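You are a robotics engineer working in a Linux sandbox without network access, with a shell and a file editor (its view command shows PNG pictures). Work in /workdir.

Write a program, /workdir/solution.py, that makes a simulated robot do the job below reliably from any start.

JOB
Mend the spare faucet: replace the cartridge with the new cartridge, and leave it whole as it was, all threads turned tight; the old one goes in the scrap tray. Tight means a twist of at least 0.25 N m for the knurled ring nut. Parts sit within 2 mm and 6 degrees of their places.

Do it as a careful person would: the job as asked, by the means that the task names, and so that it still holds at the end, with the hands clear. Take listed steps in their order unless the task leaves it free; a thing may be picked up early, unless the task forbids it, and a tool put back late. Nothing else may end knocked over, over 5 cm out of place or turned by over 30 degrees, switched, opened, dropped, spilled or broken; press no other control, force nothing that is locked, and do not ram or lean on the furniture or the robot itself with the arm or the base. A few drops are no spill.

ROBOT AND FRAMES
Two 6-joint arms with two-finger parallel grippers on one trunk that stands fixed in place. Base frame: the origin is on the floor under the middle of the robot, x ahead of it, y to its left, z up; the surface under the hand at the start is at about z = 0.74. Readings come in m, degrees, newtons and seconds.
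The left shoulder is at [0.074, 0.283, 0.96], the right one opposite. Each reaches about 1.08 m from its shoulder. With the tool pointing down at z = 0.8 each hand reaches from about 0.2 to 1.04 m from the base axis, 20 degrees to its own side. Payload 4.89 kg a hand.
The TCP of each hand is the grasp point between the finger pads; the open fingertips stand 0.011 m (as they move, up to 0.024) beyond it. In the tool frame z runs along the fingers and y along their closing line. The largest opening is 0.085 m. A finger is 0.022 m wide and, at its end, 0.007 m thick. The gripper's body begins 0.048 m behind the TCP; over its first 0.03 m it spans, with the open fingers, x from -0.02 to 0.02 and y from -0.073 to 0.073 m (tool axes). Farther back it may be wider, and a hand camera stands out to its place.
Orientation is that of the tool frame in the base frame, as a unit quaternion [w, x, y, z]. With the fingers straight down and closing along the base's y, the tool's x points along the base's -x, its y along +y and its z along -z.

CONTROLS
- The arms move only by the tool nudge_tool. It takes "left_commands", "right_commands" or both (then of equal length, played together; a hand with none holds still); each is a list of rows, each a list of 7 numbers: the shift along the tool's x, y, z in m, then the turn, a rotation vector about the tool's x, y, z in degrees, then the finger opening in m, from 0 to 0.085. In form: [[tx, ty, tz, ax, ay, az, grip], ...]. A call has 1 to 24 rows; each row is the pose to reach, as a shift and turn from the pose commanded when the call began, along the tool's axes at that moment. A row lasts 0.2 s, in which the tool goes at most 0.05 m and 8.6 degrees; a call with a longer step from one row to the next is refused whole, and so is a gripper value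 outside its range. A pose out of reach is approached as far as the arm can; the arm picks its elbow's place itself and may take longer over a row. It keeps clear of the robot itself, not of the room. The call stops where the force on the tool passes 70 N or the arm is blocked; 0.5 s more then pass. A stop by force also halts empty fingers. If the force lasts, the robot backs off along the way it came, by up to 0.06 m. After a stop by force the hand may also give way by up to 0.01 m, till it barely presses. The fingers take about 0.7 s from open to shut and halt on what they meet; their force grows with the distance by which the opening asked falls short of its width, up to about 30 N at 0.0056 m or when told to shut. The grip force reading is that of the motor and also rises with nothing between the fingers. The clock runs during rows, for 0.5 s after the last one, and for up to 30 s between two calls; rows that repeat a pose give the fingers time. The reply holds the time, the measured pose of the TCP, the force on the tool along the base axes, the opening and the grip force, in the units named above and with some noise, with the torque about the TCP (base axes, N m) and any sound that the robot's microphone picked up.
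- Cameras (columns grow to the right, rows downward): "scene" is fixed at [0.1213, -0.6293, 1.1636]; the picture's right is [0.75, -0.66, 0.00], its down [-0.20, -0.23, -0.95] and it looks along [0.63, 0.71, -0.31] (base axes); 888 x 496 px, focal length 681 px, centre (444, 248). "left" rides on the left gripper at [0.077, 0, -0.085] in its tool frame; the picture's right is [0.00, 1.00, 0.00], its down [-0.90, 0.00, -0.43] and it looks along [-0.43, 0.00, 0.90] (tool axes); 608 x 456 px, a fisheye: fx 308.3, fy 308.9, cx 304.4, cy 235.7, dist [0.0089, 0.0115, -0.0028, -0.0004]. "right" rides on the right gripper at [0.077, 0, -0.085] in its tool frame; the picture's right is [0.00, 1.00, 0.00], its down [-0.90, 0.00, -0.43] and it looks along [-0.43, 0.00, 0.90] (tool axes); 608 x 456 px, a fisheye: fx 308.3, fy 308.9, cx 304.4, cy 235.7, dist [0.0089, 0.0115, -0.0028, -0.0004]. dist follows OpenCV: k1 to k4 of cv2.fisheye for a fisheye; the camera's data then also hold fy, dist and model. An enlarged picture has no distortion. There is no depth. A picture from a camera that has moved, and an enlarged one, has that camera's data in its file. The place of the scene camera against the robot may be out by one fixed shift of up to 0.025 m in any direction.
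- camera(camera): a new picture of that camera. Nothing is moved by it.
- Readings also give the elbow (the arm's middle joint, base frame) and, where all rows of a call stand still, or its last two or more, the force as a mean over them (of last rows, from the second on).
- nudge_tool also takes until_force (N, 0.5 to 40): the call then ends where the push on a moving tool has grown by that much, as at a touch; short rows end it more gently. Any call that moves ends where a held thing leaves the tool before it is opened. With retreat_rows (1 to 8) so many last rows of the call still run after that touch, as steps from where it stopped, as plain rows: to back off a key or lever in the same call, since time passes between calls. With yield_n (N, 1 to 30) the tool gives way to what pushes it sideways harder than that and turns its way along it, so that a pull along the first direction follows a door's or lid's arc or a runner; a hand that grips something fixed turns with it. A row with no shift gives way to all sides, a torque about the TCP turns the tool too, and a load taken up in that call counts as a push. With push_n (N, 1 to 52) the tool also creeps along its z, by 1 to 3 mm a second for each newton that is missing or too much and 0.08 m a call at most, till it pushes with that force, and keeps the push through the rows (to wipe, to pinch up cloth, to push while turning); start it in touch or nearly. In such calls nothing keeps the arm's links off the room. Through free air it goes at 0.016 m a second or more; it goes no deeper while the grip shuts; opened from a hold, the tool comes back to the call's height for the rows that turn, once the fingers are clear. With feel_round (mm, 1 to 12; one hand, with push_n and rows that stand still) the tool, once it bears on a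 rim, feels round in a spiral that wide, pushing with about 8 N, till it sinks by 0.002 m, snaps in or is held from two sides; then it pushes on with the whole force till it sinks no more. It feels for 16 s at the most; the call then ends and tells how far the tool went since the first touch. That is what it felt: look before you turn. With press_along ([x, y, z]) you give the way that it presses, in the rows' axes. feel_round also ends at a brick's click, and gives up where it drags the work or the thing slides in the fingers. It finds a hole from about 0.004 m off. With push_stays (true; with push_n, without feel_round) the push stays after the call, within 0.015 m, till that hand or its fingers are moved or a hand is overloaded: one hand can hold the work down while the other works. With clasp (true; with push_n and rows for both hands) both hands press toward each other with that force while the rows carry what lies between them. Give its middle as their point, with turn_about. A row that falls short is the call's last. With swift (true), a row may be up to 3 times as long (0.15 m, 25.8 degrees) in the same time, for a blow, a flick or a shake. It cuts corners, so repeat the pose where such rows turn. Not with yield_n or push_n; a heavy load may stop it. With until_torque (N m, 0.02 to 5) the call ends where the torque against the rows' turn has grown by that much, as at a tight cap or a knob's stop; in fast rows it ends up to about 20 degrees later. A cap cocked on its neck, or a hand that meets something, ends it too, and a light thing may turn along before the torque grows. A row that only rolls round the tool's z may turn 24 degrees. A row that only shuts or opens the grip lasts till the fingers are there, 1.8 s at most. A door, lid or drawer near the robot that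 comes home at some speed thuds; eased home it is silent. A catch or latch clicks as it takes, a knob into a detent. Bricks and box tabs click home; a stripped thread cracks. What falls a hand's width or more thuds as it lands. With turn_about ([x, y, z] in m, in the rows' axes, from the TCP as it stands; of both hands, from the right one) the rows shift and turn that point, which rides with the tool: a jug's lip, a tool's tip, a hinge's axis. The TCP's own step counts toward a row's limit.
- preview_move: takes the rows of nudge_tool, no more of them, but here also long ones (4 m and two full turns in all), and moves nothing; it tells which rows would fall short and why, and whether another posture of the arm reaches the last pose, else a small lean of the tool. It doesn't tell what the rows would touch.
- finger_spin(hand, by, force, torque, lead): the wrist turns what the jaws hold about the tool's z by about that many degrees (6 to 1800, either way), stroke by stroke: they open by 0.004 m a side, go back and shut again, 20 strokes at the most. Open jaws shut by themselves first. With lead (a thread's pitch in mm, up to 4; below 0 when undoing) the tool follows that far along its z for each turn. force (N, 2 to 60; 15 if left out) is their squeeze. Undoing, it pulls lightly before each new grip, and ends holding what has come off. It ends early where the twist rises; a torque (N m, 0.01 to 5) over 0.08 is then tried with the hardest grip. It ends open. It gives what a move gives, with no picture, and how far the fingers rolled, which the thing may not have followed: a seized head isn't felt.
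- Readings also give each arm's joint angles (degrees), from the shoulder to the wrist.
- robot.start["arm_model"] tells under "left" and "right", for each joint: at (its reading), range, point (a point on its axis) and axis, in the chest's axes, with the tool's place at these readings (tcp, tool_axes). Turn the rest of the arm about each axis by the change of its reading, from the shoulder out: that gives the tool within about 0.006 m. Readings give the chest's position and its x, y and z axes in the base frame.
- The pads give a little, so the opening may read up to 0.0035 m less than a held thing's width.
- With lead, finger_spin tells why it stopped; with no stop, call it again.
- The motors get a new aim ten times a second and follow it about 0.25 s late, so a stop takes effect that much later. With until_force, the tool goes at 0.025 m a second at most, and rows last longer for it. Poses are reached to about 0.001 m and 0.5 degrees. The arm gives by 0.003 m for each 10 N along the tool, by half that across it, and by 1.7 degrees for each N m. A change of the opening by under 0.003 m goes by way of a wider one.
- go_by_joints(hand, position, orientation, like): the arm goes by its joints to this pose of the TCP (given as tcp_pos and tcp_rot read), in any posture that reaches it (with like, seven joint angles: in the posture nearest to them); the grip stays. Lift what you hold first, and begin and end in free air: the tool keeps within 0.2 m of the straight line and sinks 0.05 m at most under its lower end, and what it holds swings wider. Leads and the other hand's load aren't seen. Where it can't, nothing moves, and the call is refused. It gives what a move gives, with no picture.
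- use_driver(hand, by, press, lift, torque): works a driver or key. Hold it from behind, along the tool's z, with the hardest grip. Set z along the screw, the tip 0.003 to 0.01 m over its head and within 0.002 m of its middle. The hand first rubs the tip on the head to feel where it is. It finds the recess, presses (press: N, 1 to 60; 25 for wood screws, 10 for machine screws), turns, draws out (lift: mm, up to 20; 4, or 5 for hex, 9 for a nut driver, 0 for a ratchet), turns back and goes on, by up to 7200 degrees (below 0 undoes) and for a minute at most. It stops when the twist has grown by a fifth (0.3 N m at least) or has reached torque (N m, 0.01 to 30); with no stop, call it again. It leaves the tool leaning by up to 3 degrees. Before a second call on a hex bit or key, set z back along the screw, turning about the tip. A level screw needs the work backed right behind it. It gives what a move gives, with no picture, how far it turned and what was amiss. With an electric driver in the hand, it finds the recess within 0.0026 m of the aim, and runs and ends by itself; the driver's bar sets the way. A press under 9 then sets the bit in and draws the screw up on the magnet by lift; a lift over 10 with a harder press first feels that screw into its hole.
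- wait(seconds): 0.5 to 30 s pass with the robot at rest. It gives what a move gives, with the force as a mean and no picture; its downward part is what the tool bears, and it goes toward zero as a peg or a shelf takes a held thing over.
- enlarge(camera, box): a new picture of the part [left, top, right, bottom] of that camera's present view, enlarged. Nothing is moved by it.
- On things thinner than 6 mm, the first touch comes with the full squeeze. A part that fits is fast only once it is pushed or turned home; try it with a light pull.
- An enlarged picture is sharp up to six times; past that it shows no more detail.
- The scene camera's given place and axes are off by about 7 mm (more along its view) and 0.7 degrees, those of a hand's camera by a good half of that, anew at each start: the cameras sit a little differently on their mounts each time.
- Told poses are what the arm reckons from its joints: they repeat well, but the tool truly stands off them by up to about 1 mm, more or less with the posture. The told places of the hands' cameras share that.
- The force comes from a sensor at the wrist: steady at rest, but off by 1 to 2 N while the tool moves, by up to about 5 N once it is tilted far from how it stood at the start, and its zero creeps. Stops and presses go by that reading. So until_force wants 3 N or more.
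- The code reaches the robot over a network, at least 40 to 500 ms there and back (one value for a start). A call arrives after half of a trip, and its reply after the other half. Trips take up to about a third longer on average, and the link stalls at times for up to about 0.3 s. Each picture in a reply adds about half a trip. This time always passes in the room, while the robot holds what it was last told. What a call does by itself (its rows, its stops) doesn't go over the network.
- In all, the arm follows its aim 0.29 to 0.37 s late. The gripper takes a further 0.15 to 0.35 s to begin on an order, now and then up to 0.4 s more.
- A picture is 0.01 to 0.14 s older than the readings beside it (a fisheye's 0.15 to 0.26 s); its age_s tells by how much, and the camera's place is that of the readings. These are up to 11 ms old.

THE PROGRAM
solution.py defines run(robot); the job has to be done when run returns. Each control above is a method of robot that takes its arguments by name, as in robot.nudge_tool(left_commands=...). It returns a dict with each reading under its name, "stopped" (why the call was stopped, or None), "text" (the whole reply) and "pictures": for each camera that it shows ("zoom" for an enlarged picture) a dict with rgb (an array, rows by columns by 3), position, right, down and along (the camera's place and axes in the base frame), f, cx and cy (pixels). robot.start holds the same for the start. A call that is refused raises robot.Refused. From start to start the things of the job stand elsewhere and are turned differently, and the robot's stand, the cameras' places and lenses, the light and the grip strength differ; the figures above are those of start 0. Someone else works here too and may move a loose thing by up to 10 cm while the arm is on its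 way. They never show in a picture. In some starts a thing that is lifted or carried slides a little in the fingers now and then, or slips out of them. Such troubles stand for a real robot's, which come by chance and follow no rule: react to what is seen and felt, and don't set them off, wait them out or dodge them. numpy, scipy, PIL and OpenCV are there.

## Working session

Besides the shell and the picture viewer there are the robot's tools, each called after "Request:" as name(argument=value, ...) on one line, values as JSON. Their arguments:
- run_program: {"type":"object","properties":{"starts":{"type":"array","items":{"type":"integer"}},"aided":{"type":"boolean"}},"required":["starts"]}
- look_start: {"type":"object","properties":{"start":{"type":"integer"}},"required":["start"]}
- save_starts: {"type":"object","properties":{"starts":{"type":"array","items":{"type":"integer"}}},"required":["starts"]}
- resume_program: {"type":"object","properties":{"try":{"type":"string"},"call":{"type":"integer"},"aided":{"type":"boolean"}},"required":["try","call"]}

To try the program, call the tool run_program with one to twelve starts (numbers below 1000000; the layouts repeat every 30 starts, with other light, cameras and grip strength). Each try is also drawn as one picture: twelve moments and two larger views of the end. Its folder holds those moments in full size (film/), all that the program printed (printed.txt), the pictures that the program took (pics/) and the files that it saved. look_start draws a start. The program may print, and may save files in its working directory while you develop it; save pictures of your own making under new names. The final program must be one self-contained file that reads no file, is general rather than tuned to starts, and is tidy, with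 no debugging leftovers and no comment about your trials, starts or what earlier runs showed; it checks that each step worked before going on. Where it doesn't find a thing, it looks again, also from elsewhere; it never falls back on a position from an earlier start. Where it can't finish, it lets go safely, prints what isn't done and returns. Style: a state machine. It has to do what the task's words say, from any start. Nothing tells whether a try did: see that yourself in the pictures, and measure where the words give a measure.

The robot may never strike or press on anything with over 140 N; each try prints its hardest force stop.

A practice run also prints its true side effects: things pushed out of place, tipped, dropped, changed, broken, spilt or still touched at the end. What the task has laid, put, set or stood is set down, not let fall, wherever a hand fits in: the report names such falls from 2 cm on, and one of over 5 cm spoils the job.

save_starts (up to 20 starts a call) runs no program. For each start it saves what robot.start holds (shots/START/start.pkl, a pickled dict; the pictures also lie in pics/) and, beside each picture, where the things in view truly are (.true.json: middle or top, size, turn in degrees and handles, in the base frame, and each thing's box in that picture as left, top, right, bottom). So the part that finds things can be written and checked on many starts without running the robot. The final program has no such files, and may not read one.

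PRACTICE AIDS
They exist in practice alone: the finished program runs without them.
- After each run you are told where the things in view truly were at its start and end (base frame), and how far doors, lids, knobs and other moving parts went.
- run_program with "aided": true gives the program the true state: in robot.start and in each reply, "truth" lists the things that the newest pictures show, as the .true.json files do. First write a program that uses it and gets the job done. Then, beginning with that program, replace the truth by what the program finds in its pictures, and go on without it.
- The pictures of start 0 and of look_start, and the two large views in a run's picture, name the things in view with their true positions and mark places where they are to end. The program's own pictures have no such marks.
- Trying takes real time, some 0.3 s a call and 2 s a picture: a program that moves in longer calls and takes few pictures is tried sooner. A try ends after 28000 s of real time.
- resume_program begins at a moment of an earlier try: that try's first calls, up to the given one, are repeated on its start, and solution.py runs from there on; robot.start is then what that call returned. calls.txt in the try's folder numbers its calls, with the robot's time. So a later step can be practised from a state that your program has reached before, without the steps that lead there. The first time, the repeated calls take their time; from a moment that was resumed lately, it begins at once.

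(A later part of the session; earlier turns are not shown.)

```bash
cd /workdir && cat src/p4_find*
```

```text
# ---------------------------------------------------------------- finding things in pictures

def sweep(view, points, along, shifts, blur):
    """The score of a set of edge points for each of many shifts."""
    ends = [view.camera.local(points + step * along).astype(np.float32) for step in (0, MM)]
    scores = []
    for chunk in np.array_split((shifts @ view.camera.R).astype(np.float32), 1 + len(shifts) // 500):
        (u, v), (du, dv) = (view.pixels(*(end[:, k] + chunk[:, k, None] for k in range(3))) for end in ends)
        du, dv = du - u, dv - v
        field = cv2.remap(view.field(blur), u, v, cv2.INTER_LINEAR)
        response = (field[..., 0] * (dv * dv - du * du) - field[..., 1] * 2 * du * dv) / (du * du + dv * dv + 1e-9)
        scores.append(np.minimum(response, 1).mean(1))
    return np.concatenate(scores)


def thinned(points, along, count):
    keep = np.unique(np.linspace(0, len(points) - 1, count).astype(int))
    return points[keep], along[keep]


def grid(xs, ys, zs=(0.0,)):
    return np.stack(np.meshgrid(xs, ys, zs, indexing='ij'), -1).reshape(-1, 3)


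def best(scored):
    return max(scored, key=lambda pair: pair[0])


def distinct(scored, apart, count):
    """The best of (score, pose) pairs, leaving out those that lie close to a better one."""
    kept = []
    for score, pose in sorted(scored, key=lambda pair: -pair[0]):
        if len(kept) < count and all(length(pose.p - other.p) > apart for _, other in kept):
            kept.append((score, pose))
    return kept


def scan(view, shape, rests, shifts, step, count):
    """Likely poses of a shape: any of the rest poses at any of the shifts, which lie that step apart."""
    shifts = shifts[view.shows(view.project(shifts + UP * TABLE), 8)]
    if not len(shifts):
        return []
    blur = 0.6 * step * view.scale(np.median(shifts, 0) + UP * TABLE)
    scored = []
    for rest in rests:
        points, along = thinned(*shape.edges(rest.local(rest.p + UP), 2 * MM), 70)
        scores = sweep(view, rest.carry(points), along @ rest.R.T, shifts, blur)
        scored += [(scores[i], rest.shifted(shifts[i])) for i in np.argsort(-scores)[:12 * count]]
    return [pose for _, pose in distinct(scored, 3 * step, count)]


def settle(views, shape, pose, spread, reaches=(2.0, 1.2, 0.7), axes=np.eye(3)):
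    """The fitted (match, pose); spread is the doubt in its shift (mm) and turn (degrees) along the axes."""
    free = np.flatnonzero(spread)
    units = np.array([MM, MM, MM, 1, 1, 1])

    def posed(x):
        change = np.zeros(6)
        change[free] = x
        return pose.shifted(axes @ change[:3], axes @ change[3:])

    spacing = max(1.5 * MM, 2.5 / views[0].scale(pose.p))
    fitted = posed(adjust(lambda x: [(view, view.camera, shape, posed(x)) for view in views], (units * spread)[free],
                          np.array(reaches) * MM, spacing))
    return match(views, shape, fitted), fitted


def seek(views, shape, guesses, reach, spread, tries=2, axes=np.eye(3), rises=(0.0,)):
    """The best (match, pose) within reach of the guesses, along the first two of the axes."""
    step = max(reach / 12, 1.2 * MM, 1.5 / views[0].scale(guesses[0].p))
    ticks = np.arange(-round(reach / step), round(reach / step) + 1) * step
    shifts = grid(ticks, ticks, rises) @ axes.T
    scored = []
    for guess in guesses:
        scores = np.zeros(len(shifts))
        for view in views:
            points, along, _ = view.edges(shape, guess, 2 * MM)
            if len(points) >= 15:
                points, along = thinned(points, along, 160 // len(views))
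                scores += sweep(view, guess.carry(points), along @ guess.R.T, shifts, 0.6 * step * view.scale(guess.p))
        if scores.any():
            scored += distinct([(scores[i], guess.shifted(shifts[i])) for i in np.argsort(-scores)[:12]], 3 * step, 2)
    reaches = (max(2.0, 1.5 * step / MM), 1.6, 1.0, 0.7)
    return best([(0.0, guesses[0])] + [settle(views, shape, pose, spread, reaches, axes)
                                       for _, pose in sorted(scored, key=lambda pair: -pair[0])[:tries]])


def turned(pose, angles):
    return [pose.shifted(0, [0, 0, angle]) for angle in angles]


def leant(part, pose, angles):
    """The part's pose tipped about its middle to all sides."""
    middle = pose.carry(part.middle)
    spins = [about_z(side) @ [angle, 0, 0] for angle in angles for side in range(0, 360, 60)]
    return [Pose(middle, turn(spin) @ pose.R) * Pose(-part.middle) for spin in spins]


def polish(views, shape, found, spread, variants, axes=np.eye(3)):
    """Tries to better a (match, pose) by fitting again from variants of the pose."""
    for _ in range(3):
        better = best(settle(views, shape, pose, spread, (1.4, 1.0, 0.7), axes) for pose in variants(found[1]))
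        if better[0] < found[0] + 0.015:
            return best([found, better])
        found = better
    return found


def fit_faucet(view, shape, guess, reach, doubt=0.3):
    """The faucet's (match, pose) near a guess; doubt is that in its height, in mm."""
    spread = [5, 5, doubt, 0, 0, 3]
    found = seek([view], shape, turned(guess, (-6, -3, 0, 3, 6)), reach, spread)
    return found if found[0] > 0.8 else polish([view], shape, found, spread, lambda pose: turned(pose, (-2, 2)))


def restarts(view, part, sideways=None):
    """Variants of a part's pose along the ways in which one picture leaves most doubt."""
    def variants(pose):
        ray = (pose.p - view.camera.p) / length(pose.p - view.camera.p)
        poses = [pose.shifted(ray * step * MM) for step in (-4, 4)]
        if part.period:
            poses += [pose * Pose(R=about_z(angle)) for angle in (-4, -2, 2, 4)]
        if sideways is not None:
            poses += [pose.shifted(0, sideways * angle) for angle in (-4, 4)]
        return poses
    return variants


def fit_part(views, part, guesses, reach, tilt=0.0, tries=3, rises=(0.0,)):
    """A part's (match, pose) near the guesses; tilt is the doubt in its lean, in degrees."""
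    spread = [5, 5, 4, tilt, tilt, 5]
    found = seek(views, part.shape, guesses, reach, spread, tries, rises=rises)
    if found[0] < 0.35:
        return found
    if part.period == 180:
        spins = [found[1] * Pose(R=about_z(angle)) for angle in part.yaws(10)]
        found = seek(views, part.shape, spins, 0, spread, 4)
    score, pose = polish(views, part.shape, found, spread, restarts(views[0], part))
    if len(views) > 1:
        score = np.mean([settle([view], part.shape, pose, [1.5, 1.5, 0, 0, 0, 0])[0] for view in views])
    return score, pose


def fit_fixture(view, shape, yaws, xs, ys):
    """The pose of a large thing that stands on the table within these spans, or None."""
    guesses = scan(view, shape, turned(Pose(UP * TABLE), yaws), grid(np.arange(*xs, 0.008), np.arange(*ys, 0.008)),
                   0.008, 4)
    score, pose = best([(0.0, None)] + [seek([view], shape, turned(guess, (-2, 0, 2)), 0.02, [6, 6, 2, 0, 0, 3], 1)
                                        for guess in guesses])
    return pose if score > 0.4 else None


def past_edge(top, shown):
    """Which rows of a view from above, in log colours, lie beyond the table's near edge."""
    colour = top - top.mean(2, keepdims=True)
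    bare = shown & (np.linalg.norm(colour - np.median(colour[shown], 0), axis=2) < 0.15)
    return np.cumsum(bare.sum(1) > 0.4 * shown.sum(1))[:, None] > 8


def blobs(view, known):
    """(strength, point) of places on the table with edges of all directions that no known (shape, pose) explains."""
    height, eye = TABLE + 0.018, view.camera.p
    ticks = np.arange(-300, 300) * MM
    points = grid(eye[0] + ticks, eye[1] + ticks, [height]).reshape(600, 600, 3)
    uv = view.project(points)
    top = cv2.GaussianBlur(np.log(sample(view.rgb, uv).astype(np.float32) + 16), (0, 0), 1.2)
    explained = view.screened(points[2::5, 2::5].reshape(-1, 3)).reshape(120, 120).repeat(5, 0).repeat(5, 1)
    for shape, pose in known:
        rays = pose.carry(shape.edges(pose.local(eye), 2 * MM)[0]) - eye
        cells = np.clip(rays[:, :2] * (height - eye[2]) / rays[:, 2:] / MM + 300, 0, 599).astype(int)
        explained[cells[:, 0], cells[:, 1]] = True
    explained = cv2.dilate(explained.astype(np.uint8), np.ones((9, 9))) > 0
    gx, gy = (cv2.Sobel(top, -1, *order, scale=1 / 8) for order in ((1, 0), (0, 1)))
    xx, yy, xy = (gx * gx).sum(2), (gy * gy).sum(2), (gx * gy).sum(2)
    shown = view.shows(uv, 6) & ~explained
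    weight = (shown & past_edge(top, shown)) / (np.sqrt(xx + yy) + 0.06) ** 2
    total, *aligned = (cv2.GaussianBlur(term * weight, (0, 0), 12) for term in (xx + yy, xx - yy, 2 * xy))
    strength = total - np.hypot(*aligned)
    peaks = (strength == cv2.dilate(strength, np.ones((35, 35)))) & (strength > 0.12)
    return list(zip(strength[peaks], points[peaks]))


def fit_rests(views, part, rests, point, reach):
    """The best (match, pose) near a point for each way of lying among these rest poses."""
    placed = [rest.shifted(point * [1, 1, 0]) for rest in rests]
    return [seek(views, part.shape, list(alike), reach, [5, 5, 5, 8, 8, 8], 3, rises=(0.0, 0.006, 0.012))
            for _, alike in itertools.groupby(placed, key=lambda rest: tuple(np.round(rest.R[2], 1)))]


def identify(views, part, point, reach):
    """The (match, pose) of a part that lies near a point in any way: flat, on edge, raised or leaning."""
    found = fit_rests(views, part, part.rests, point, reach)
    if best(found)[0] < CERTAIN and part is not LEVER:
        slanted = [part.resting(about_z(yaw) @ turn([0, tilt, 0]))
                   for tilt in (45, 68, 112, 135) for yaw in range(0, 360, 20)]
        found += fit_rests(views, part, slanted, point, reach)
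    for _, pose in sorted(found, key=lambda pair: -pair[0])[:3]:
        if best(found)[0] < 0.85:
            found.append(seek(views, part.shape, leant(part, pose, (12, 24)), 0.01, [5, 5, 5, 8, 8, 8], 3,
                              rises=(-0.004, 0.0, 0.004, 0.008)))
    score, pose = best([best(found), fit_part(views, part, [best(found)[1]], 0, tilt=5)])
    return score, rested(part, pose)


def rested(part, pose):
    """The pose made exact if the part stands or lies nearly flat, and kept out of the table."""
    axis = pose.R[:, 2]
    for flat in (UP, -UP, (axis - UP * axis[2]) / (length(axis[:2]) + 1e-9)):
        if axis @ flat > math.cos(math.radians(5)):
            pose = Pose(pose.carry(part.middle), aligning(axis, flat) @ pose.R) * Pose(-part.middle)
    return pose.shifted(UP * max(0, TABLE - pose.carry(part.shape.hull)[:, 2].min()))


def warmth(views, part, pose, rings):
    """How much more red than blue, from -1 to 1, the visible points are of rings (radius, height) on a part."""
    angle = np.radians(np.arange(0, 360, 10))
    points = np.vstack([np.c_[r * np.cos(angle), r * np.sin(angle), z + 0 * angle] for r, z in rings]) * MM
    tints = []
    for view in views:
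        facing = pose.carry(points[~part.shape.hides(points, pose.local(view.camera.p))])
        uv = view.project(facing[~view.screened(facing)])
        red, _, blue = sample(view.rgb, uv[view.shows(uv)]).astype(float).T
        tints += list((red - blue) / (red + blue + 10))
    return tints


def right_colour(views, part, pose):
    """The new cartridge is blue, the old one brown and the nut golden."""
    if part in (DOME, LEVER):
        return True
    rings = [(17, 14.4), (17, 18.1), (24.1, 8)] if part is NUT else [(17.6, height) for height in (6, 10, 14, 18)]
    tints = warmth(views, part, pose, rings)
    return len(tints) < 8 or (np.median(tints) < 0.05 if part is NEW else np.percentile(tints, 75) > 0.05)


def fit_tray(view):
    """The pose of the red scrap tray with x along its length, if all of it is in view."""
    step, xs, ys = 0.003, np.arange(0.3, 1.1, 0.003), np.arange(-0.7, 0.7, 0.003)
    uv = view.project(grid(xs, ys, [TABLE + 0.018])).reshape(len(xs), len(ys), 2)
    red, green, blue = np.moveaxis(sample(view.rgb, uv).astype(float), -1, 0)
    mask = (red > 1.6 * np.maximum(green, blue) + 8) & view.shows(uv)
    mask = cv2.morphologyEx(mask.astype(np.uint8), cv2.MORPH_CLOSE, np.ones((3, 3), np.uint8))
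    for contour in sorted(cv2.findContours(mask, cv2.RETR_EXTERNAL, cv2.CHAIN_APPROX_SIMPLE)[0],
                          key=cv2.contourArea, reverse=True)[:2]:
        corners = cv2.boxPoints(cv2.minAreaRect(contour))[:, ::-1] * step + [xs[0], ys[0]]
        short, long = sorted((corners[1] - corners[0], corners[2] - corners[1]), key=length)
        if abs(length(short) - 0.11) < 0.018 and abs(length(long) - 0.13) < 0.018:
            return Pose([*corners.mean(0), TABLE], about_z(bearing(long)))
    return None
```

```bash
cd /workdir && cat src/p5_hand* src/p6_plan*
```

```text
# ---------------------------------------------------------------- the hands

DOWN = np.diag([-1.0, 1.0, -1.0])
LOW, TRAVEL, HIGH, LOOKOUT = (TABLE + height for height in (0.08, 0.2, 0.26, 0.34))
APPROACH = 0.05
REACH = 0.888
WRIST = 162


class Setback(Exception):
    """A step didn't work and may be tried again."""


class Dropped(Setback):
    """The held part has left the fingers."""


def tool_pose(position, yaw=0.0, lean=(0, 0, 0)):
    """A tool pose with the fingers down, turned by yaw and then tipped by the rotation vector lean."""
    return Pose(position, turn(lean) @ about_z(yaw) @ DOWN)


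def tool_lean(pose):
    return turn_vector(aligning(-UP, pose.R[:, 2]))


def tool_yaw(pose):
    return bearing(turn(-tool_lean(pose)) @ -pose.R[:, 0])


def raised(pose, level):
    return pose.shifted(UP * max(0, level - pose.p[2]))


def finger_blocks(width):
    """Spans in mm of the palm and the fingers in the tool frame."""
    half, tip = width / MM / 2, 24 - 13 * (width / 0.085) ** 2.8
    blocks = [((-21, 21), (-73, 73), (-90, -46))]
    for side in (-1, 1):
        for x, inner, outer, end in ((11.5, half - 0.5, half + 8, tip), (14, half + 6, half + 20, tip - 20),
                                     (20, half + 4, min(73, half + 38), tip - 42)):
            blocks.append(((-x, x), sorted((side * inner, side * outer)), (-60, end)))
    return blocks


@functools.lru_cache
def hand_blocks(width):
    """Spans in m of the fingers, the palm, the wrist and the camera."""
    return np.array(finger_blocks(width) + [((-42, 42), (-45, 45), (-90, -76)), ((40, 102), (-25, 25), (-90, -72))]) * MM


@functools.lru_cache
def hand_corners(grip):
    """The corners of the hand, both shut on that grip and open."""
    return np.array([corner for width in (grip.width, grip.opening) for block in hand_blocks(width)
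                     for corner in itertools.product(block[0], block[1], block[2, 1:])])


def clearance(tool, width, points):
    """The gap between points and the hand as it comes along its z to that pose."""
    spans, local = hand_blocks(width), tool.local(points)[:, None]
    gaps = np.maximum(np.maximum(spans[:, :2, 0] - local[..., :2], local[..., :2] - spans[:, :2, 1]), 0)
    return np.hypot(gaps[..., 0], gaps[..., 1])[local[..., 2] < spans[:, 2, 1]].min(initial=1.0)


class Hand:
    """One arm with its gripper and camera."""

    def __init__(self, robot, side, readings):
        self.robot, self.side, self.readings = robot, side, readings
        self.sign = 1 if side == 'left' else -1
        self.base = np.add(robot.start['chest position'], robot.start['arm_model'][side]['point'][0])
        self.lens = View(robot.start['pictures'][side])
        self.bracket = self.pose.inverse() * self.lens.told
        self.mount = None
        self.opening = 0.085
        self.load = self.grip = self.grasp = self.grasp_width = None
        self.snapped = False

    # ------------------------------------------------------------ readings and reach

    def read(self, name):
        return np.array(self.readings[f'{self.side}_{name}'], float)

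    @property
    def pose(self):
        w, x, y, z = self.read('tcp_rot')
        return Pose(self.read('tcp_pos'), Rotation.from_quat([x, y, z, w]).as_matrix())

    @property
    def width(self):
        return float(self.read('width'))

    @property
    def push(self):
        return float(self.read('contact_force')[2])

    @property
    def twist(self):
        return float(self.read('ft_torque')[2])

    @property
    def awkward(self):
        """Whether it holds a part otherwise than by the grip for fitting."""
        return bool(self.load) and self.grip is not self.load.grip

    def heading(self, point):
        """The bearing of the arm's plane with the wrist over that point."""
        line = (point - self.base)[:2]
        return bearing(line) + self.sign * math.degrees(math.asin(0.133 / max(length(line), 0.2)))

    def posture(self, pose):
        """The axes of the arm's plane, and the centres of the wrist's outer and inner joint, for a tool pose."""
        outer = pose.p - 0.242 * pose.R[:, 2]
        plane = about_z(self.heading(outer))
        link = np.cross(pose.R[:, 2], plane[:, 1])
        return plane, outer, outer - 0.1 * link / length(link)

    def wrist(self, pose):
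        """How far the wrist is rolled from the middle of its range in that pose."""
        _, outer, inner = self.posture(pose)
        return bearing((inner - outer) @ pose.R)

    def manages(self, pose, obstacles):
        """Whether the arm can take up the pose, with its wrist clear of the table, the obstacles and the other arm."""
        plane, outer, inner = self.posture(pose)
        forearm = inner + self.sign * 0.133 * plane[:, 1]
        return (0.25 < length(forearm - self.base) < 0.812 and abs(self.wrist(pose)) < 145
                and inner[2] > TABLE + 0.11 and outer[0] > 0.22 and self.sign * outer[1] > -0.2
                and self.sign * bearing(outer - self.base) > length(tool_lean(pose)) - 112
                and all(np.linalg.norm(obstacles - joint, axis=1).min() > 0.085 for joint in (outer, inner, forearm)))

    def passes(self, start, goal, obstacles):
        """Whether the hand and its load get from one pose to the other well clear of the table and the obstacles."""
        outline = np.vstack([hand_corners(self.grip), self.grasp.carry(self.load.shape.hull[::3])])
        around = cKDTree(obstacles)
        return all(pose.carry(outline)[:, 2].min() > TABLE + 0.025 and self.manages(pose, obstacles)
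                   and min(around.query(pose.carry(outline))[0].min(), clearance(pose, self.grip.width, obstacles)) > 0.025
                   for pose in [start, *self.line(start, goal, 0.015)])

    def rehearse(self, *goals):
        """Whether the robot's own preview finds the way through these goals within the arm's reach."""
        start = self.pose
        lines = [self.line(*ends, 0.05) for ends in zip((start, *goals), goals)]
        stride = math.ceil(sum(map(len, lines)) / (24 - len(lines)))
        steps = [start.inverse() * pose for line in lines for pose in line[::-stride][::-1]]
        reply = self.robot.preview_move(**self.commands((step.p, turn_vector(step.R)) for step in steps))
        return 'fall short' not in reply['text']

    def attains(self, tool):
        """Whether the arm gets down to that pose along its fingers, and straight up from it."""
        near = tool * Pose(-UP * APPROACH)
        return self.rehearse(raised(self.pose, HIGH), raised(near, HIGH), near, tool, raised(tool, HIGH))

    def reaches(self, point):
        line = (point - self.base)[:2]
        return 0.25 < length(line) < REACH and self.sign * bearing(line) > -55

    def over(self, point, height=TRAVEL):
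        """The place at that height and within reach that is nearest to being over the point."""
        line = (point - self.base)[:2]
        return np.append(self.base[:2] + line * np.clip(length(line), 0.28, REACH - 0.002) / length(line), height)

    # ------------------------------------------------------------ moving

    def note(self, reply):
        self.readings.update(reply)
        self.snapped |= any('heard' in line and 'snap' in line for line in reply['text'].splitlines())
        if self.load and self.width < self.grasp_width / 2:
            part, self.load = self.load, None
            raise Dropped(f'the {part.name} slipped out of the fingers')
        return reply

    def commands(self, rows):
        return {f'{self.side}_commands': [[*map(float, (*shift, *spin, self.opening))] for shift, spin in rows]}

    def play(self, rows, **options):
        """Plays rows of (shift, turn); tells whether a touch or a twist ended them."""
        reply = self.note(self.robot.nudge_tool(**self.commands(rows), **options))
        if reply['stopped'] and not options:
            raise Setback(f"the {self.side} arm was stopped: {reply['stopped']}")
        return bool(reply['stopped'])

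    def wait(self):
        self.note(self.robot.wait(seconds=0.5))

    def line(self, start, goal, step):
        """Poses that lead to the goal, the way round that the wrist can turn."""
        (yaw, lean), (goal_yaw, goal_lean) = ((tool_yaw(pose), tool_lean(pose)) for pose in (start, goal))
        before, after = (bearing(self.posture(pose)[0][:, 0]) + self.wrist(pose) for pose in (start, goal))
        swing = after - before + wrap(goal_yaw - yaw - after + before)
        count = math.ceil(max(length(goal.p - start.p) / step, (abs(swing) + length(goal_lean - lean)) / 8, 0.5))
        return [tool_pose(start.p + t * (goal.p - start.p), yaw + t * swing, lean + t * (goal_lean - lean))
                for t in np.arange(1, count + 1) / count]

    def go(self, *goals, step=0.035, touch=None):
        """Moves through the goals; tells whether it touched something on the way."""
        start = self.pose
        path = [pose for ends in zip((start, *goals), goals) for pose in self.line(*ends, step)]
        while path:
            steps = [start.inverse() * pose for pose in path[:24]]
            rows = list(itertools.takewhile(lambda row: length(row[1]) < 165, ((s.p, turn_vector(s.R)) for s in steps)))
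            if self.play(rows, **({'until_force': touch} if touch else {})):
                return True
            start, path = path[len(rows) - 1], path[len(rows):]
        if length(self.pose.p - goals[-1].p) > 0.012:
            raise Setback(f'the {self.side} arm fell short of its goal')
        return False

    def travel(self, goal, obstacles=None):
        """Moves to the goal at a height at which nothing is in the way; if the obstacles are given, as low as may be."""
        ends = self.pose, goal
        level = HIGH if self.awkward or any(length(tool_lean(pose)) > 30 for pose in ends) else TRAVEL
        if obstacles is not None:
            level = next((low for low in np.arange(LOW, level, 0.02)
                          if self.passes(*(raised(pose, low) for pose in ends), obstacles)), level)
        vias = [raised(pose, level) for pose in ends if pose.p[2] < level - 0.006]
        self.go(*vias, goal, step=0.025 if self.load else 0.04)

    def sink(self, depth, step=2.5 * MM):
        """Lowers the commanded pose (raises it if below zero), also against a contact, and lets the force settle."""
        count = math.ceil(abs(depth) / step)
        shift = -depth * self.pose.R[2]
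        self.play([(shift * min(1, k / count), (0, 0, 0)) for k in range(1, count + 3)])

    def back_out(self, step):
        """Draws back along the fingers, as far as the arm can go on upward from there."""
        if self.pose.p[2] < TRAVEL - 0.006:
            backs = [self.pose * Pose(-UP * min(way, TRAVEL - self.pose.p[2])) for way in (APPROACH, APPROACH / 2, 0)]
            back = next((back for back in backs[:-1] if self.rehearse(back, raised(back, TRAVEL))), backs[-1])
            self.go(back, raised(back, TRAVEL), step=step)

    def roll(self, angle, advance=0.0, rate=24, **options):
        """Rolls about the tool's z, clockwise from above, and goes along it."""
        count = max(1, math.ceil(abs(angle) / rate))
        return self.play([((0, 0, advance * k / count), (0, 0, angle * k / count)) for k in range(1, count + 1)],
                         **options)

    def fingers(self, opening):
        self.opening = opening
        self.play([((0, 0, 0), (0, 0, 0))])

    def take(self, part, grip, grasp):
        """Notes that the fingers hold the part by that grip; grasp is its pose in the tool frame."""
        self.load, self.grip, self.grasp, self.grasp_width = part, grip, grasp, self.width

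    def release(self):
        """Lets go in two steps, so that a round part comes to rest between the fingers."""
        self.load = None
        self.fingers(self.width + 6 * MM)
        self.fingers(self.grip.opening)

    def rest(self):
        self.travel(tool_pose([0.5, 0.44 * self.sign, LOOKOUT]))

    def look(self, points=None, screens=()):
        """The camera's whole view, or an enlarged one of those points; screens may stand before what it is to show."""
        self.wait()
        if points is None:
            picture = self.note(self.robot.camera(camera=self.side))['pictures'][self.side]
        else:
            uv = self.lens.project(points, self.pose * self.bracket * (self.mount or Pose()))
            middle, half = (uv.min(0) + uv.max(0)) / 2, np.clip(np.ptp(uv, axis=0).max() / 2 + 10, 55, 228)
            corner = np.clip(middle - half, 0, self.lens.size - 2 * half)
            box = [int(value) for value in (*corner, *(corner + 2 * half))]
            picture = self.note(self.robot.enlarge(camera=self.side, box=box))['pictures']['zoom']
        fingers = Shape(*[Block(*spans, 'none') for spans in finger_blocks(self.width)])
        return View(picture, self.mount, [(fingers, self.pose), *screens])


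# ---------------------------------------------------------------- planning grasps
# Costs are on one scale, on which a degree of needless turning counts about one.

PAD = 15 * MM
PAD_SPOTS = grid(np.arange(-8, 9, 4), [0], [12, 16, 20]) * MM
RISES = grid([0], [0], np.arange(0.01, 0.12, 0.01))


def cheapest(options, surcharge, works=lambda option: True):
    """The option that works at the least total among (cost, option) pairs; the surcharge is worked out as needed."""
    least, chosen = math.inf, None
    for cost, option in sorted(options, key=lambda pair: pair[0]):
        if cost >= least:
            break
        total = cost + surcharge(option)
        if total < least and works(option):
            least, chosen = total, option
    return chosen


def crowding(gap):
    return math.inf if gap < 2.5 * MM else 2e4 * max(0, 0.012 - gap)


def fitting_pose(part, place, spin=0):
    """The tool's pose for holding the part from straight above it."""
    return place * Pose(part.grip.point + UP * PAD, about_z(spin) @ DOWN)


def way_out(part, place, grip, tool, obstacles):
    """The least shift that takes a held part and the hand from under the obstacles so that they can rise, or None."""
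    load = ConvexHull(place.carry(part.shape.hull))
    faces = np.unique(load.equations.round(4), axis=0)
    close = obstacles[(obstacles[:, 2] > load.min_bound[2] + MM) & (np.linalg.norm(obstacles - tool.p, axis=1) < 0.2)]

    def outside(step):
        return ((close - step) @ faces[:, :3].T + faces[:, 3]).max(1).min(initial=1.0)

    def gap(step):
        return min(outside(step) + slack, clearance(tool.shifted(step), grip.width, close))

    def surcharge(shift):
        way = [*np.linspace(0, shift, 2 + int(length(shift) / 0.008))[1:], *(shift + rise for rise in RISES)]
        gaps = np.array(list(itertools.takewhile(lambda width: width > 0.5 * MM, map(gap, way))))
        return 1e4 * np.maximum(0, 0.008 - gaps).sum() if len(gaps) == len(way) else math.inf

    slack = max(0, 1.5 * MM - outside(0))
    shifts = [about_z(side) @ [way * MM, 0, 4 * MM] for way in range(10, 71, 15) for side in range(0, 360, 20)]
    return cheapest([(1000 * length(shift), shift) for shift in [UP * 4 * MM, *shifts]], surcharge)


def plan_from_above(hand, part, place, obstacles, yaw):
    """A tool pose on a standing part, clear of the obstacles and turned from that yaw as little as may be, or None."""
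    spins = np.arange(0, 360, 180) if part.period else np.arange(0, 360, 15) + yaw - place.yaw
    tools = [fitting_pose(part, place, spin) for spin in spins if place.tilt < 35]
    options = [(abs(wrap(tool_yaw(tool) - yaw)) + 400 * abs(tool.R[2, 1])
                + 200 * (part is LEVER and tool.R[:, 0] @ place.R[:, 0] > 0), tool)
               for tool in tools if abs(hand.wrist(tool)) < WRIST + 6]
    return cheapest(options, lambda tool: crowding(clearance(tool, part.grip.opening, obstacles)),
                    lambda tool: way_out(part, place, part.grip, tool, obstacles) is not None)


def stance_costs(part, grip, grasp):
    """How poor each of the part's stances is for setting it down when it is held so."""
    tool, ups = grasp.inverse(), part.stance_ups
    gap = (tool.carry(hand_corners(grip)) @ ups.T).min(0) + part.stance_heights - TABLE
    part_tilt, tool_tilt = np.degrees(np.arccos(np.clip([ups[:, 2], -ups @ tool.R[:, 2]], -1, 1)))
    return (1.5 * part_tilt + (tool_tilt / 10) ** 2 + 30 * np.maximum(0, tool_tilt - 65)
            + 4e4 * np.maximum(0, 2 * MM - gap))


def closing_lines(grip, place):
    """The nearly level directions in which the fingers can shut on that grip."""
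    axis = place.R[:, 2]
    if grip.line is None:
        lines = [turn(axis * angle) @ about_z(bearing(axis))[:, 1] for angle in range(0, 360, 15)]
    else:
        lines = [place.R @ grip.line * side for side in (-1, 1)]
    return [line for line in lines if abs(line[2]) < 0.5]


def slanted_grasps(part, place):
    """(cost, (grip, tool pose)) for all ways to hold a lying part that keep the hand off what it lies on."""
    floor = min(place.carry(part.shape.hull)[:, 2].min(), TABLE + 0.012) + 1.5 * MM
    for grip in part.spare_grips:
        for line, pitch in itertools.product(closing_lines(grip, place), range(-65, 66, 5)):
            level = about_z(bearing(line) - 90)
            axes = aligning(level[:, 1], line) @ level @ DOWN @ turn([0, pitch, 0])
            for pad in PAD_SPOTS:
                tool = Pose(place.carry(grip.point) - axes @ pad, axes)
                if tool.carry(hand_corners(grip))[:, 2].min() > floor:
                    strain = (pitch / 10) ** 2 + 40 * abs(line[2]) + 2.5 * length(pad - UP * PAD) / MM
                    yield strain + stance_costs(part, grip, tool.inverse() * place).min(), (grip, tool)


def fits_round(part, place, grip, tool):
    """Whether the hand touches the part only with its pads."""
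    return clearance(tool, grip.width + 3 * MM, place.carry(part.shape.hull)) > 0


def access(hand, grip, tool, obstacles, margin=0.0):
    """The cost of bringing the open hand down and along its fingers to that pose, or back from it."""
    near = tool * Pose(-UP * APPROACH)
    if not all(hand.manages(pose, obstacles) for pose in (tool, near, raised(near, HIGH))):
        return math.inf
    close = obstacles[np.linalg.norm(obstacles - tool.p, axis=1) < 0.3]
    way = [tool, *(near.shifted(UP * rise) for rise in (0.02, 0.045, 0.07, 0.1))]
    return crowding(min(clearance(pose, grip.opening, close) for pose in way) - margin)


def plan_slanted(hands, part, place, obstacles, whim):
    """The (hand, grip, tool pose) that lets a badly lying part be set down best, or None; whim(hand, tool) adds cost."""
    def works(plan):
        return way_out(part, place, *plan[1:], obstacles) is not None and (len(hands) > 1 or plan[0].attains(plan[2]))

    options = [(cost + whim(hand, tool), (hand, grip, tool))
               for cost, (grip, tool) in slanted_grasps(part, place) for hand in hands]
    return cheapest(options, lambda plan: access(*plan, obstacles) if fits_round(part, place, *plan[1:]) else math.inf,
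                    works)


def sequels(part, stance):
    """A few unlike (grip, tool pose) among the best for turning the part further up from that stance."""
    found, limit = [], math.inf
    for cost, (grip, tool) in sorted(slanted_grasps(part, stance), key=lambda pair: pair[0]):
        if cost < limit and all(np.trace(tool.R.T @ other.R) < 1.5 for _, other in found):
            if fits_round(part, stance, grip, tool):
                found.append((grip, tool))
                limit = min(limit, cost + 20)
    return found


def plan_place(hand, stance, view, wish, obstacles):
    """A pose in that stance for the hand's load: on bare table near the wished place, with room to take it again."""
    part, to_tool, lying = hand.load, hand.grasp.inverse(), stance.tilt > 80
    view.field()
    relief = cv2.dilate(view.relief, np.ones((3, 3)))
    hull = stance.carry(part.shape.hull)[::3] * [1, 1, 0]
    patch = grid(*[np.arange(-0.15, 0.15, 0.004)] * 2)
    patch = patch[cKDTree(hull).query(patch)[0] < 0.035] + UP * TABLE
    around, room = cKDTree(obstacles * [1, 1, 0]), 0.04 if stance.tilt < 5 else 0.06
    following = sequels(part, stance) if lying else []

    def retakes(spot):
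        return (spot * pose for grip, pose in following if access(hand, grip, spot * pose, obstacles) == 0)

    def works(spot):
        return hand.attains(spot * stance * to_tool) and (not lying or any(map(hand.attains, retakes(spot))))

    def surcharge(spot):
        tool, uv = spot * stance * to_tool, view.project(spot.carry(patch))
        if not (view.shows(uv).all() and hand.manages(tool, obstacles) and (not lying or any(retakes(spot)))):
            return math.inf
        return (1500 * max(0, np.percentile(sample(relief, uv), 98) - 0.05)
                + 5e3 * max(0, room - around.query(spot.carry(hull))[0].min())
                + access(hand, hand.grip, tool, obstacles, margin=0.008)
                + 1000 * max(0, view.screened(spot.carry(patch[::8])).mean() - 0.1))

    options = []
    for yaw in range(-180, 180, 10):
        tool = Pose(wish * [1, 1, 0], about_z(yaw)) * stance * to_tool
        cost = 0.4 * abs(hand.wrist(tool)) + 100 * abs(tool.R[0, 2]) + abs(yaw) * (part is LEVER and stance.tilt < 5)
        options += [(cost + 300 * length((spot - wish)[:2]) + 600 * max(0, 0.44 - spot[0]), Pose(spot, about_z(yaw)))
                    for spot in grid(np.arange(0.36, 0.66, 0.02), np.arange(-0.28, 0.29, 0.02))]
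    spot = cheapest(options, surcharge, works)
    return spot and spot * stance
```

```bash
cd /workdir && sed -n 1,370p src/p7_job*
```

```text
# ---------------------------------------------------------------- the job

LOOKOUTS = [(0.66, 0.06), (0.66, 0.3), (0.68, -0.28), (0.45, 0.18), (0.45, -0.18), (0.8, 0.18), (0.8, -0.16),
            (0.5, 0.5), (0.5, -0.52), (0.8, 0.45), (0.8, -0.45), (0.36, 0.0)]
FIXTURES = [(LEAFLET, range(-18, 19, 3), (0.7, 1.02), (-0.25, 0.25)),
            (PARTS_TRAY, range(-24, 25, 3), (0.5, 0.95), (0.15, 0.6))]
ENGAGED = 900
TIGHT = 0.45
PATIENCE = 16


class Unfinished(Exception):
    """The job cannot be carried on."""


def box_round(point, radius):
    return point + grid((-radius, radius), (-radius, radius))


class Job:
    """A state machine: each state is a method that returns the next one."""

    def __init__(self, robot):
        readings = dict(robot.start)
        self.troubles = Setback, robot.Refused
        self.hands = [Hand(robot, side, readings) for side in ('left', 'right')]
        self.hand = self.hands[1]
        self.faucet = self.tray = self.part = self.room = None
        self.fixtures = []
        self.fitted = [OLD, NUT, DOME, LEVER]
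        self.places = {}
        self.hints = {}
        self.scrapped = False
        self.setbacks = collections.Counter()
        self.tried = []
        self.examined = []

    def run(self):
        state = self.choose
        while state:
            try:
                state = state()
            except self.troubles as trouble:
                print(f'{state.__name__}: {trouble}')
                state = self.recover(trouble)
            except Unfinished as trouble:
                print(f'Stopping: {trouble}.')
                state = self.finish

    # ------------------------------------------------------------ states

    def recover(self, trouble):
        """Books a setback, after which a loose part has to be looked for anew, and picks the next state."""
        self.setbacks[self.part] += 1
        if self.part in self.places:
            self.hints[self.part] = self.places.pop(self.part).p
        elif isinstance(trouble, Dropped):
            self.hints[self.part] = self.hand.pose.p
        if self.setbacks[self.part] > PATIENCE + 4:
            return self.finish
        return self.park if self.hand.load else self.withdraw

    def withdraw(self):
        """Opens the empty fingers and backs them out."""
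        hand = self.hand
        if hand.opening <= max(0, hand.width - MM):
            hand.fingers(min(0.085, hand.width + 0.02))
        hand.back_out(0.012)
        return self.choose

    def choose(self):
        """Picks the part that is next to be moved."""
        self.room = None
        if self.faucet is None:
            return self.look_round
        if OLD in self.fitted:
            astray = [part for part in ASSEMBLY[len(self.fitted):]
                      if part not in self.places or self.on_faucet(self.places[part])]
            self.part = astray[0] if astray else self.fitted[-1]
        elif not self.scrapped and self.setbacks[OLD] < PATIENCE:
            self.part = OLD
        elif self.fitted != ASSEMBLY:
            self.part = ASSEMBLY[len(self.fitted)]
        else:
            return self.inspect
        if self.setbacks[self.part] > PATIENCE:
            raise Unfinished(f'too many setbacks with the {self.part.name}')
        return self.grasp if self.part in self.fitted or self.part in self.places else self.search

    def look_round(self):
        """Finds the faucet and the large things that the hands have to keep clear of."""
        view = next(self.lookouts(LOOKOUTS[0]))
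        found = [(shape, fit_fixture(view, shape, *spans)) for shape, *spans in FIXTURES]
        self.fixtures = [(shape, pose) for shape, pose in found if pose]
        self.search_faucet()
        return self.choose

    def search(self):
        """Looks for the part: on the faucet if it was lost there, then all over the table."""
        part = self.part
        hint = self.hints.get(part, np.array(LOOKOUTS[1]))
        place = self.seen_on_faucet(part) if length(hint[:2] - self.faucet.p[:2]) < 0.05 else None
        guesses = (guess for view in self.lookouts(hint) for guess in self.likely_places(view, hint))
        place = place or next(filter(None, map(self.examine, guesses)), None)
        if place is None:
            self.examined = []
            self.setbacks[part] += PATIENCE // 3
            raise Setback(f'the {part.name} is nowhere to be seen')
        self.places[part] = place
        return self.choose

    def grasp(self):
        """Takes hold of a standing part from above, looking at it from there and again between the open fingers."""
        part = self.part
        place = self.faucet * part.seat if part in self.fitted else self.places[part]
        hand = self.employ(place.p, prefer='right' if part is OLD else 'left')
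        hand.opening, above = part.grip.opening, None
        for _ in range(5):
            goal = self.plan_grasp(place)
            if goal is None:
                return self.turn_up
            if above and length((goal.p - above.p)[:2]) < 0.01 and abs(wrap(tool_yaw(goal) - tool_yaw(above))) < 15:
                break
            above = goal.shifted(UP * max(TRAVEL - goal.p[2], 0.035))
            hand.travel(above)
            place = self.locate(place, [self.look_at(place)])
        else:
            raise Setback(f'the {part.name} does not keep its place')
        self.approach(goal)
        seen = self.locate(place, [self.look_at(place)])
        miss = (seen.p - place.p + goal.p - hand.pose.p) * [1, 1, 0]
        if length(miss) > 6 * MM or part.period and abs(wrap(seen.yaw - place.yaw, part.period)) > 10:
            raise Setback(f'the {part.name} is not between the fingers')
        if length(miss) > 1.2 * MM:
            hand.go(hand.pose.shifted(miss))
        backwards = part is LEVER and goal.R[:, 0] @ place.R[:, 0] > 0
        self.shut_on(part.spare_grips[0] if backwards else part.grip, goal, place)
        return self.unscrew if part is NUT and self.on_faucet(place) else self.lift

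    def turn_up(self):
        """Takes a part that lies badly, at such a slant that it can be set down better."""
        part = self.part
        self.setbacks[part] += 1
        hand, _, _ = self.plan_turning(self.hands)
        self.employ(hand.over(self.places[part].p), prefer=hand.side)
        self.room = self.look_for_room()
        place = self.locate(self.places[part], self.views_round(self.places[part]))
        _, grip, goal = self.plan_turning([hand])
        self.tried.append((hand, goal))
        hand.opening = grip.opening
        hand.travel((goal * Pose(-UP * APPROACH)).shifted(UP * 0.1))
        self.approach(goal)
        self.shut_on(grip, goal, place)
        return self.lift

    def unscrew(self):
        """Turns the nut off in long strokes, till a light pull finds it free."""
        hand = self.hand
        hand.load = None
        undone = 0 if NUT in self.fitted else ENGAGED
        for count in range(9):
            if undone >= ENGAGED and self.pulls_free():
                hand.take(NUT, NUT.grip, hand.grasp)
                return self.lift
            if count == 0:
                self.break_loose()
            else:
                hand.fingers(0.058)
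                hand.roll(hand.wrist(hand.pose) + WRIST)
                hand.fingers(0.0)
            stroke = WRIST - hand.wrist(hand.pose)
            hand.roll(-stroke, -PITCH * stroke / 360)
            undone += stroke
            if abs(hand.width - NUT.grip.width) > 3 * MM:
                raise Setback('the fingers have lost the nut')
        raise Setback('the nut does not come free')

    def lift(self):
        """Draws the part off gently, making sure that nothing else comes with it."""
        hand, part = self.hand, self.part
        start, before, fitted = hand.pose, hand.push, part in self.fitted
        if fitted:
            self.fitted.remove(part)
        self.places.pop(part, None)
        self.hints[part] = start.p
        if self.on_faucet(start * hand.grasp):
            hand.sink(-14 * MM)
            caught = hand.push - before < -6
        else:
            shift = way_out(part, start * hand.grasp, hand.grip, start, self.obstacles())
            aside = start if shift is None else start.shifted(shift)
            caught = hand.go(raised(start, aside.p[2]), aside, aside.shifted(UP * 0.04), step=4 * MM, touch=5)
        if caught:
            hand.go(Pose([*hand.pose.p[:2], start.p[2]], start.R), step=2 * MM, touch=8)
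            hand.release()
            if fitted:
                self.fitted.append(part)
            raise Setback(f'the {part.name} does not come away')
        hand.go(raised(hand.pose, LOW if self.room else TRAVEL), step=0.02)
        if hand.awkward or OLD in self.fitted:
            return self.park
        if part is OLD:
            return self.scrap
        return self.fit if hand.reaches(self.faucet.p) else self.park

    def park(self):
        """Sets the held part down on a free spot of the table, as near upright as the way it is held allows."""
        hand, part = self.hand, self.part
        (view, wish), self.room = self.room or self.look_for_room(), None
        self.see_load(hand.look(self.load_points()))
        stance = part.stances[stance_costs(part, hand.grip, hand.grasp).argmin() if hand.awkward else 0]
        place = plan_place(hand, stance, view, wish, self.obstacles())
        if place is None:
            raise Setback('there is no free spot on the table')
        self.set_down(place)
        return self.withdraw

    def scrap(self):
        """Stands the old cartridge in the scrap tray, and looks that it stays there."""
        hand = self.hand
        for _ in range(4):
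            aim = self.tray or self.search_tray()
            if length((hand.over(aim.p) - aim.p)[:2]) > 0.025:
                raise Setback('the scrap tray is out of reach')
            hand.travel(tool_pose(hand.over(aim.p)))
            self.tray = fit_tray(hand.look())
            if self.tray and length(self.tray.p - aim.p) < 0.01:
                self.see_load(hand.look(self.load_points()))
                held = hand.pose * hand.grasp
                self.set_down(Pose(hand.over(self.tray.p, TABLE), aligning(held.R[:, 2], UP) @ held.R))
                hand.back_out(0.012)
                self.see_scrap()
                return self.choose
        raise Setback('the scrap tray does not keep its place')

    def fit(self):
        """Lowers the held part onto the faucet, aiming anew and a little aside if it catches, and presses it home."""
        hand, part = self.hand, self.part
        for offset in ((0, 0), (0, 0), (1.5, 0), (-1.5, 0), (0, 1.5), (0, -1.5)):
            self.see_load(self.over_faucet())
            held = hand.pose * hand.grasp
            twist = wrap(held.yaw - self.faucet.yaw, part.period) if part.period else 0.0
            seat = (self.faucet * part.seat).carry([offset[0] * MM, offset[1] * MM, THREAD * (part is NUT)])
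            hand.snapped = False
            if self.slide_in(Pose(seat, about_z(-twist) @ aligning(held.R[:, 2], UP) @ held.R) * hand.grasp.inverse()):
                break
        else:
            raise Setback(f'the {part.name} does not go on')
        before, depth = hand.push, 0.0
        while depth == 0 or part.snaps and not hand.snapped and depth < 12 * MM:
            hand.sink(5 * MM)
            depth += 5 * MM
        if hand.push - before < 3:
            raise Setback(f'there is nothing under the {part.name}')
        hand.sink(MM - depth)
        hand.release()
        self.hints[part] = self.faucet.p
        return self.tighten if part is NUT else self.check

    def tighten(self):
        """Runs the nut down with a light grip, then turns it tight in small steps."""
        hand = self.hand
        for _ in range(3):
            for _ in range(7):
                hand.roll(hand.wrist(hand.pose) - WRIST)
                hand.fingers(NUT.grip.width - 3 * MM)
                hand.sink(1.5 * MM)
                snug = hand.roll(2 * WRIST, PITCH * WRIST / 180, rate=15, until_torque=0.15)
                hand.fingers(0.06)
                if snug:
                    break
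                hand.sink(-1.5 * MM)
            else:
                break
            hand.roll(hand.wrist(hand.pose) - wrap(self.faucet.yaw - hand.heading(hand.pose.p)))
            if self.turn_tight():
                return self.check
        raise Setback('the nut does not turn tight')

    def check(self):
        """Makes sure that the part sits where it belongs."""
        part, snapped = self.part, self.hand.snapped
        self.hand.back_out(0.02)
        place = self.seen_on_faucet(part)
        if place is None:
            raise Setback(f'the {part.name} is not on the faucet')
        off = (self.faucet * part.seat).inverse() * place
        askew = part.period and abs(wrap(off.yaw, part.period)) > 5
        silent = part.snaps and not snapped and self.setbacks[part] < 2
        if length(off.p) > 2.6 * MM or off.tilt > 4 or askew or silent:
            raise Setback(f'the {part.name} is not home')
        self.fitted.append(part)
        return self.choose

    def inspect(self):
        """Makes sure that the old cartridge still stands in the tray."""
        self.part = OLD
        if self.scrapped:
            self.see_scrap()
        return self.finish

    def finish(self):
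        """Lets go of everything, takes the hands away and tells what is left undone."""
        hand = self.hand
        for step in (self.park, self.park, self.lay_down, self.withdraw, hand.rest):
            try:
                if hand.load or step in (self.withdraw, hand.rest):
                    step()
            except self.troubles as trouble:
                self.setbacks[self.part] += 1
                print(f'While leaving: {trouble}')
        undone = [f'the {part.name} is not fitted anew' for part in ASSEMBLY
                  if OLD in self.fitted or part not in self.fitted]
        undone += ['the old cartridge is not in the scrap tray'] * (not self.in_tray())
        print('Not done: ' + '; '.join(undone) + '.' if undone else 'The faucet is mended.')
        return None

    # ------------------------------------------------------------ looking

    def variation(self):
        """0 at first, then 1 and -1 as setbacks come, so that a step isn't repeated in just the same way."""
        return (self.setbacks[self.part] + 1) % 3 - 1

    def use(self, hand):
        if hand is not self.hand:
            self.hand.rest()
            self.hand = hand
        return hand

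    def employ(self, point, prefer):
        """Brings in a hand that reaches the point, with its camera set true."""
        hands = [hand for hand in self.hands if hand.reaches(point)]
        if not hands:
            raise Setback('neither hand reaches that far')
        hand = self.use(max(hands, key=lambda hand: hand.side == prefer))
        if hand.mount is None:
            self.calibrate()
        return hand

    def things(self):
        """The (shape, pose) of the faucet, the fixtures and the scrap tray, as far as they are known."""
        things = [(faucet_shape(self.fitted), self.faucet), *self.fixtures, (SCRAP_TRAY, self.tray)]
        return [(shape, pose) for shape, pose in things if pose]

    def lookouts(self, hint):
        """Views of the table from one place after another, those near the hint first."""
        for x, y in sorted(LOOKOUTS, key=lambda post: length(np.subtract(post, hint[:2]))):
            post = tool_pose([x, y, LOOKOUT])
            if not self.hand.load:
                self.use(self.hands[y < 0]).opening = 0.085
            if self.hand.reaches(post.p):
                self.hand.travel(post)
                view = self.hand.look()
                self.tray = fit_tray(view) or self.tray
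                yield view

    def look_for_room(self):
        """A view of the table before the faucet, and the place there where a part is best set down."""
        hand = self.hand
        wish = np.array([max(0.44, self.faucet.p[0] - 0.21), 0.5 * self.faucet.p[1] + 0.07 * self.variation(), TABLE])
        hand.travel(tool_pose(hand.over(wish + [0.03, 0, 0], TRAVEL if hand.load and not hand.awkward else HIGH)))
        return hand.look(screens=[(hand.load.shape, hand.pose * hand.grasp)] if hand.load else []), wish

    def search_faucet(self):
        shape = faucet_shape(self.fitted)
        rests = turned(Pose(UP * TABLE), range(0, 360, 10))
        shifts = grid(np.arange(0.4, 0.98, 0.008), np.arange(-0.35, 0.42, 0.008))
        for view in self.lookouts(self.faucet.p if self.faucet else LOOKOUTS[0]):
```

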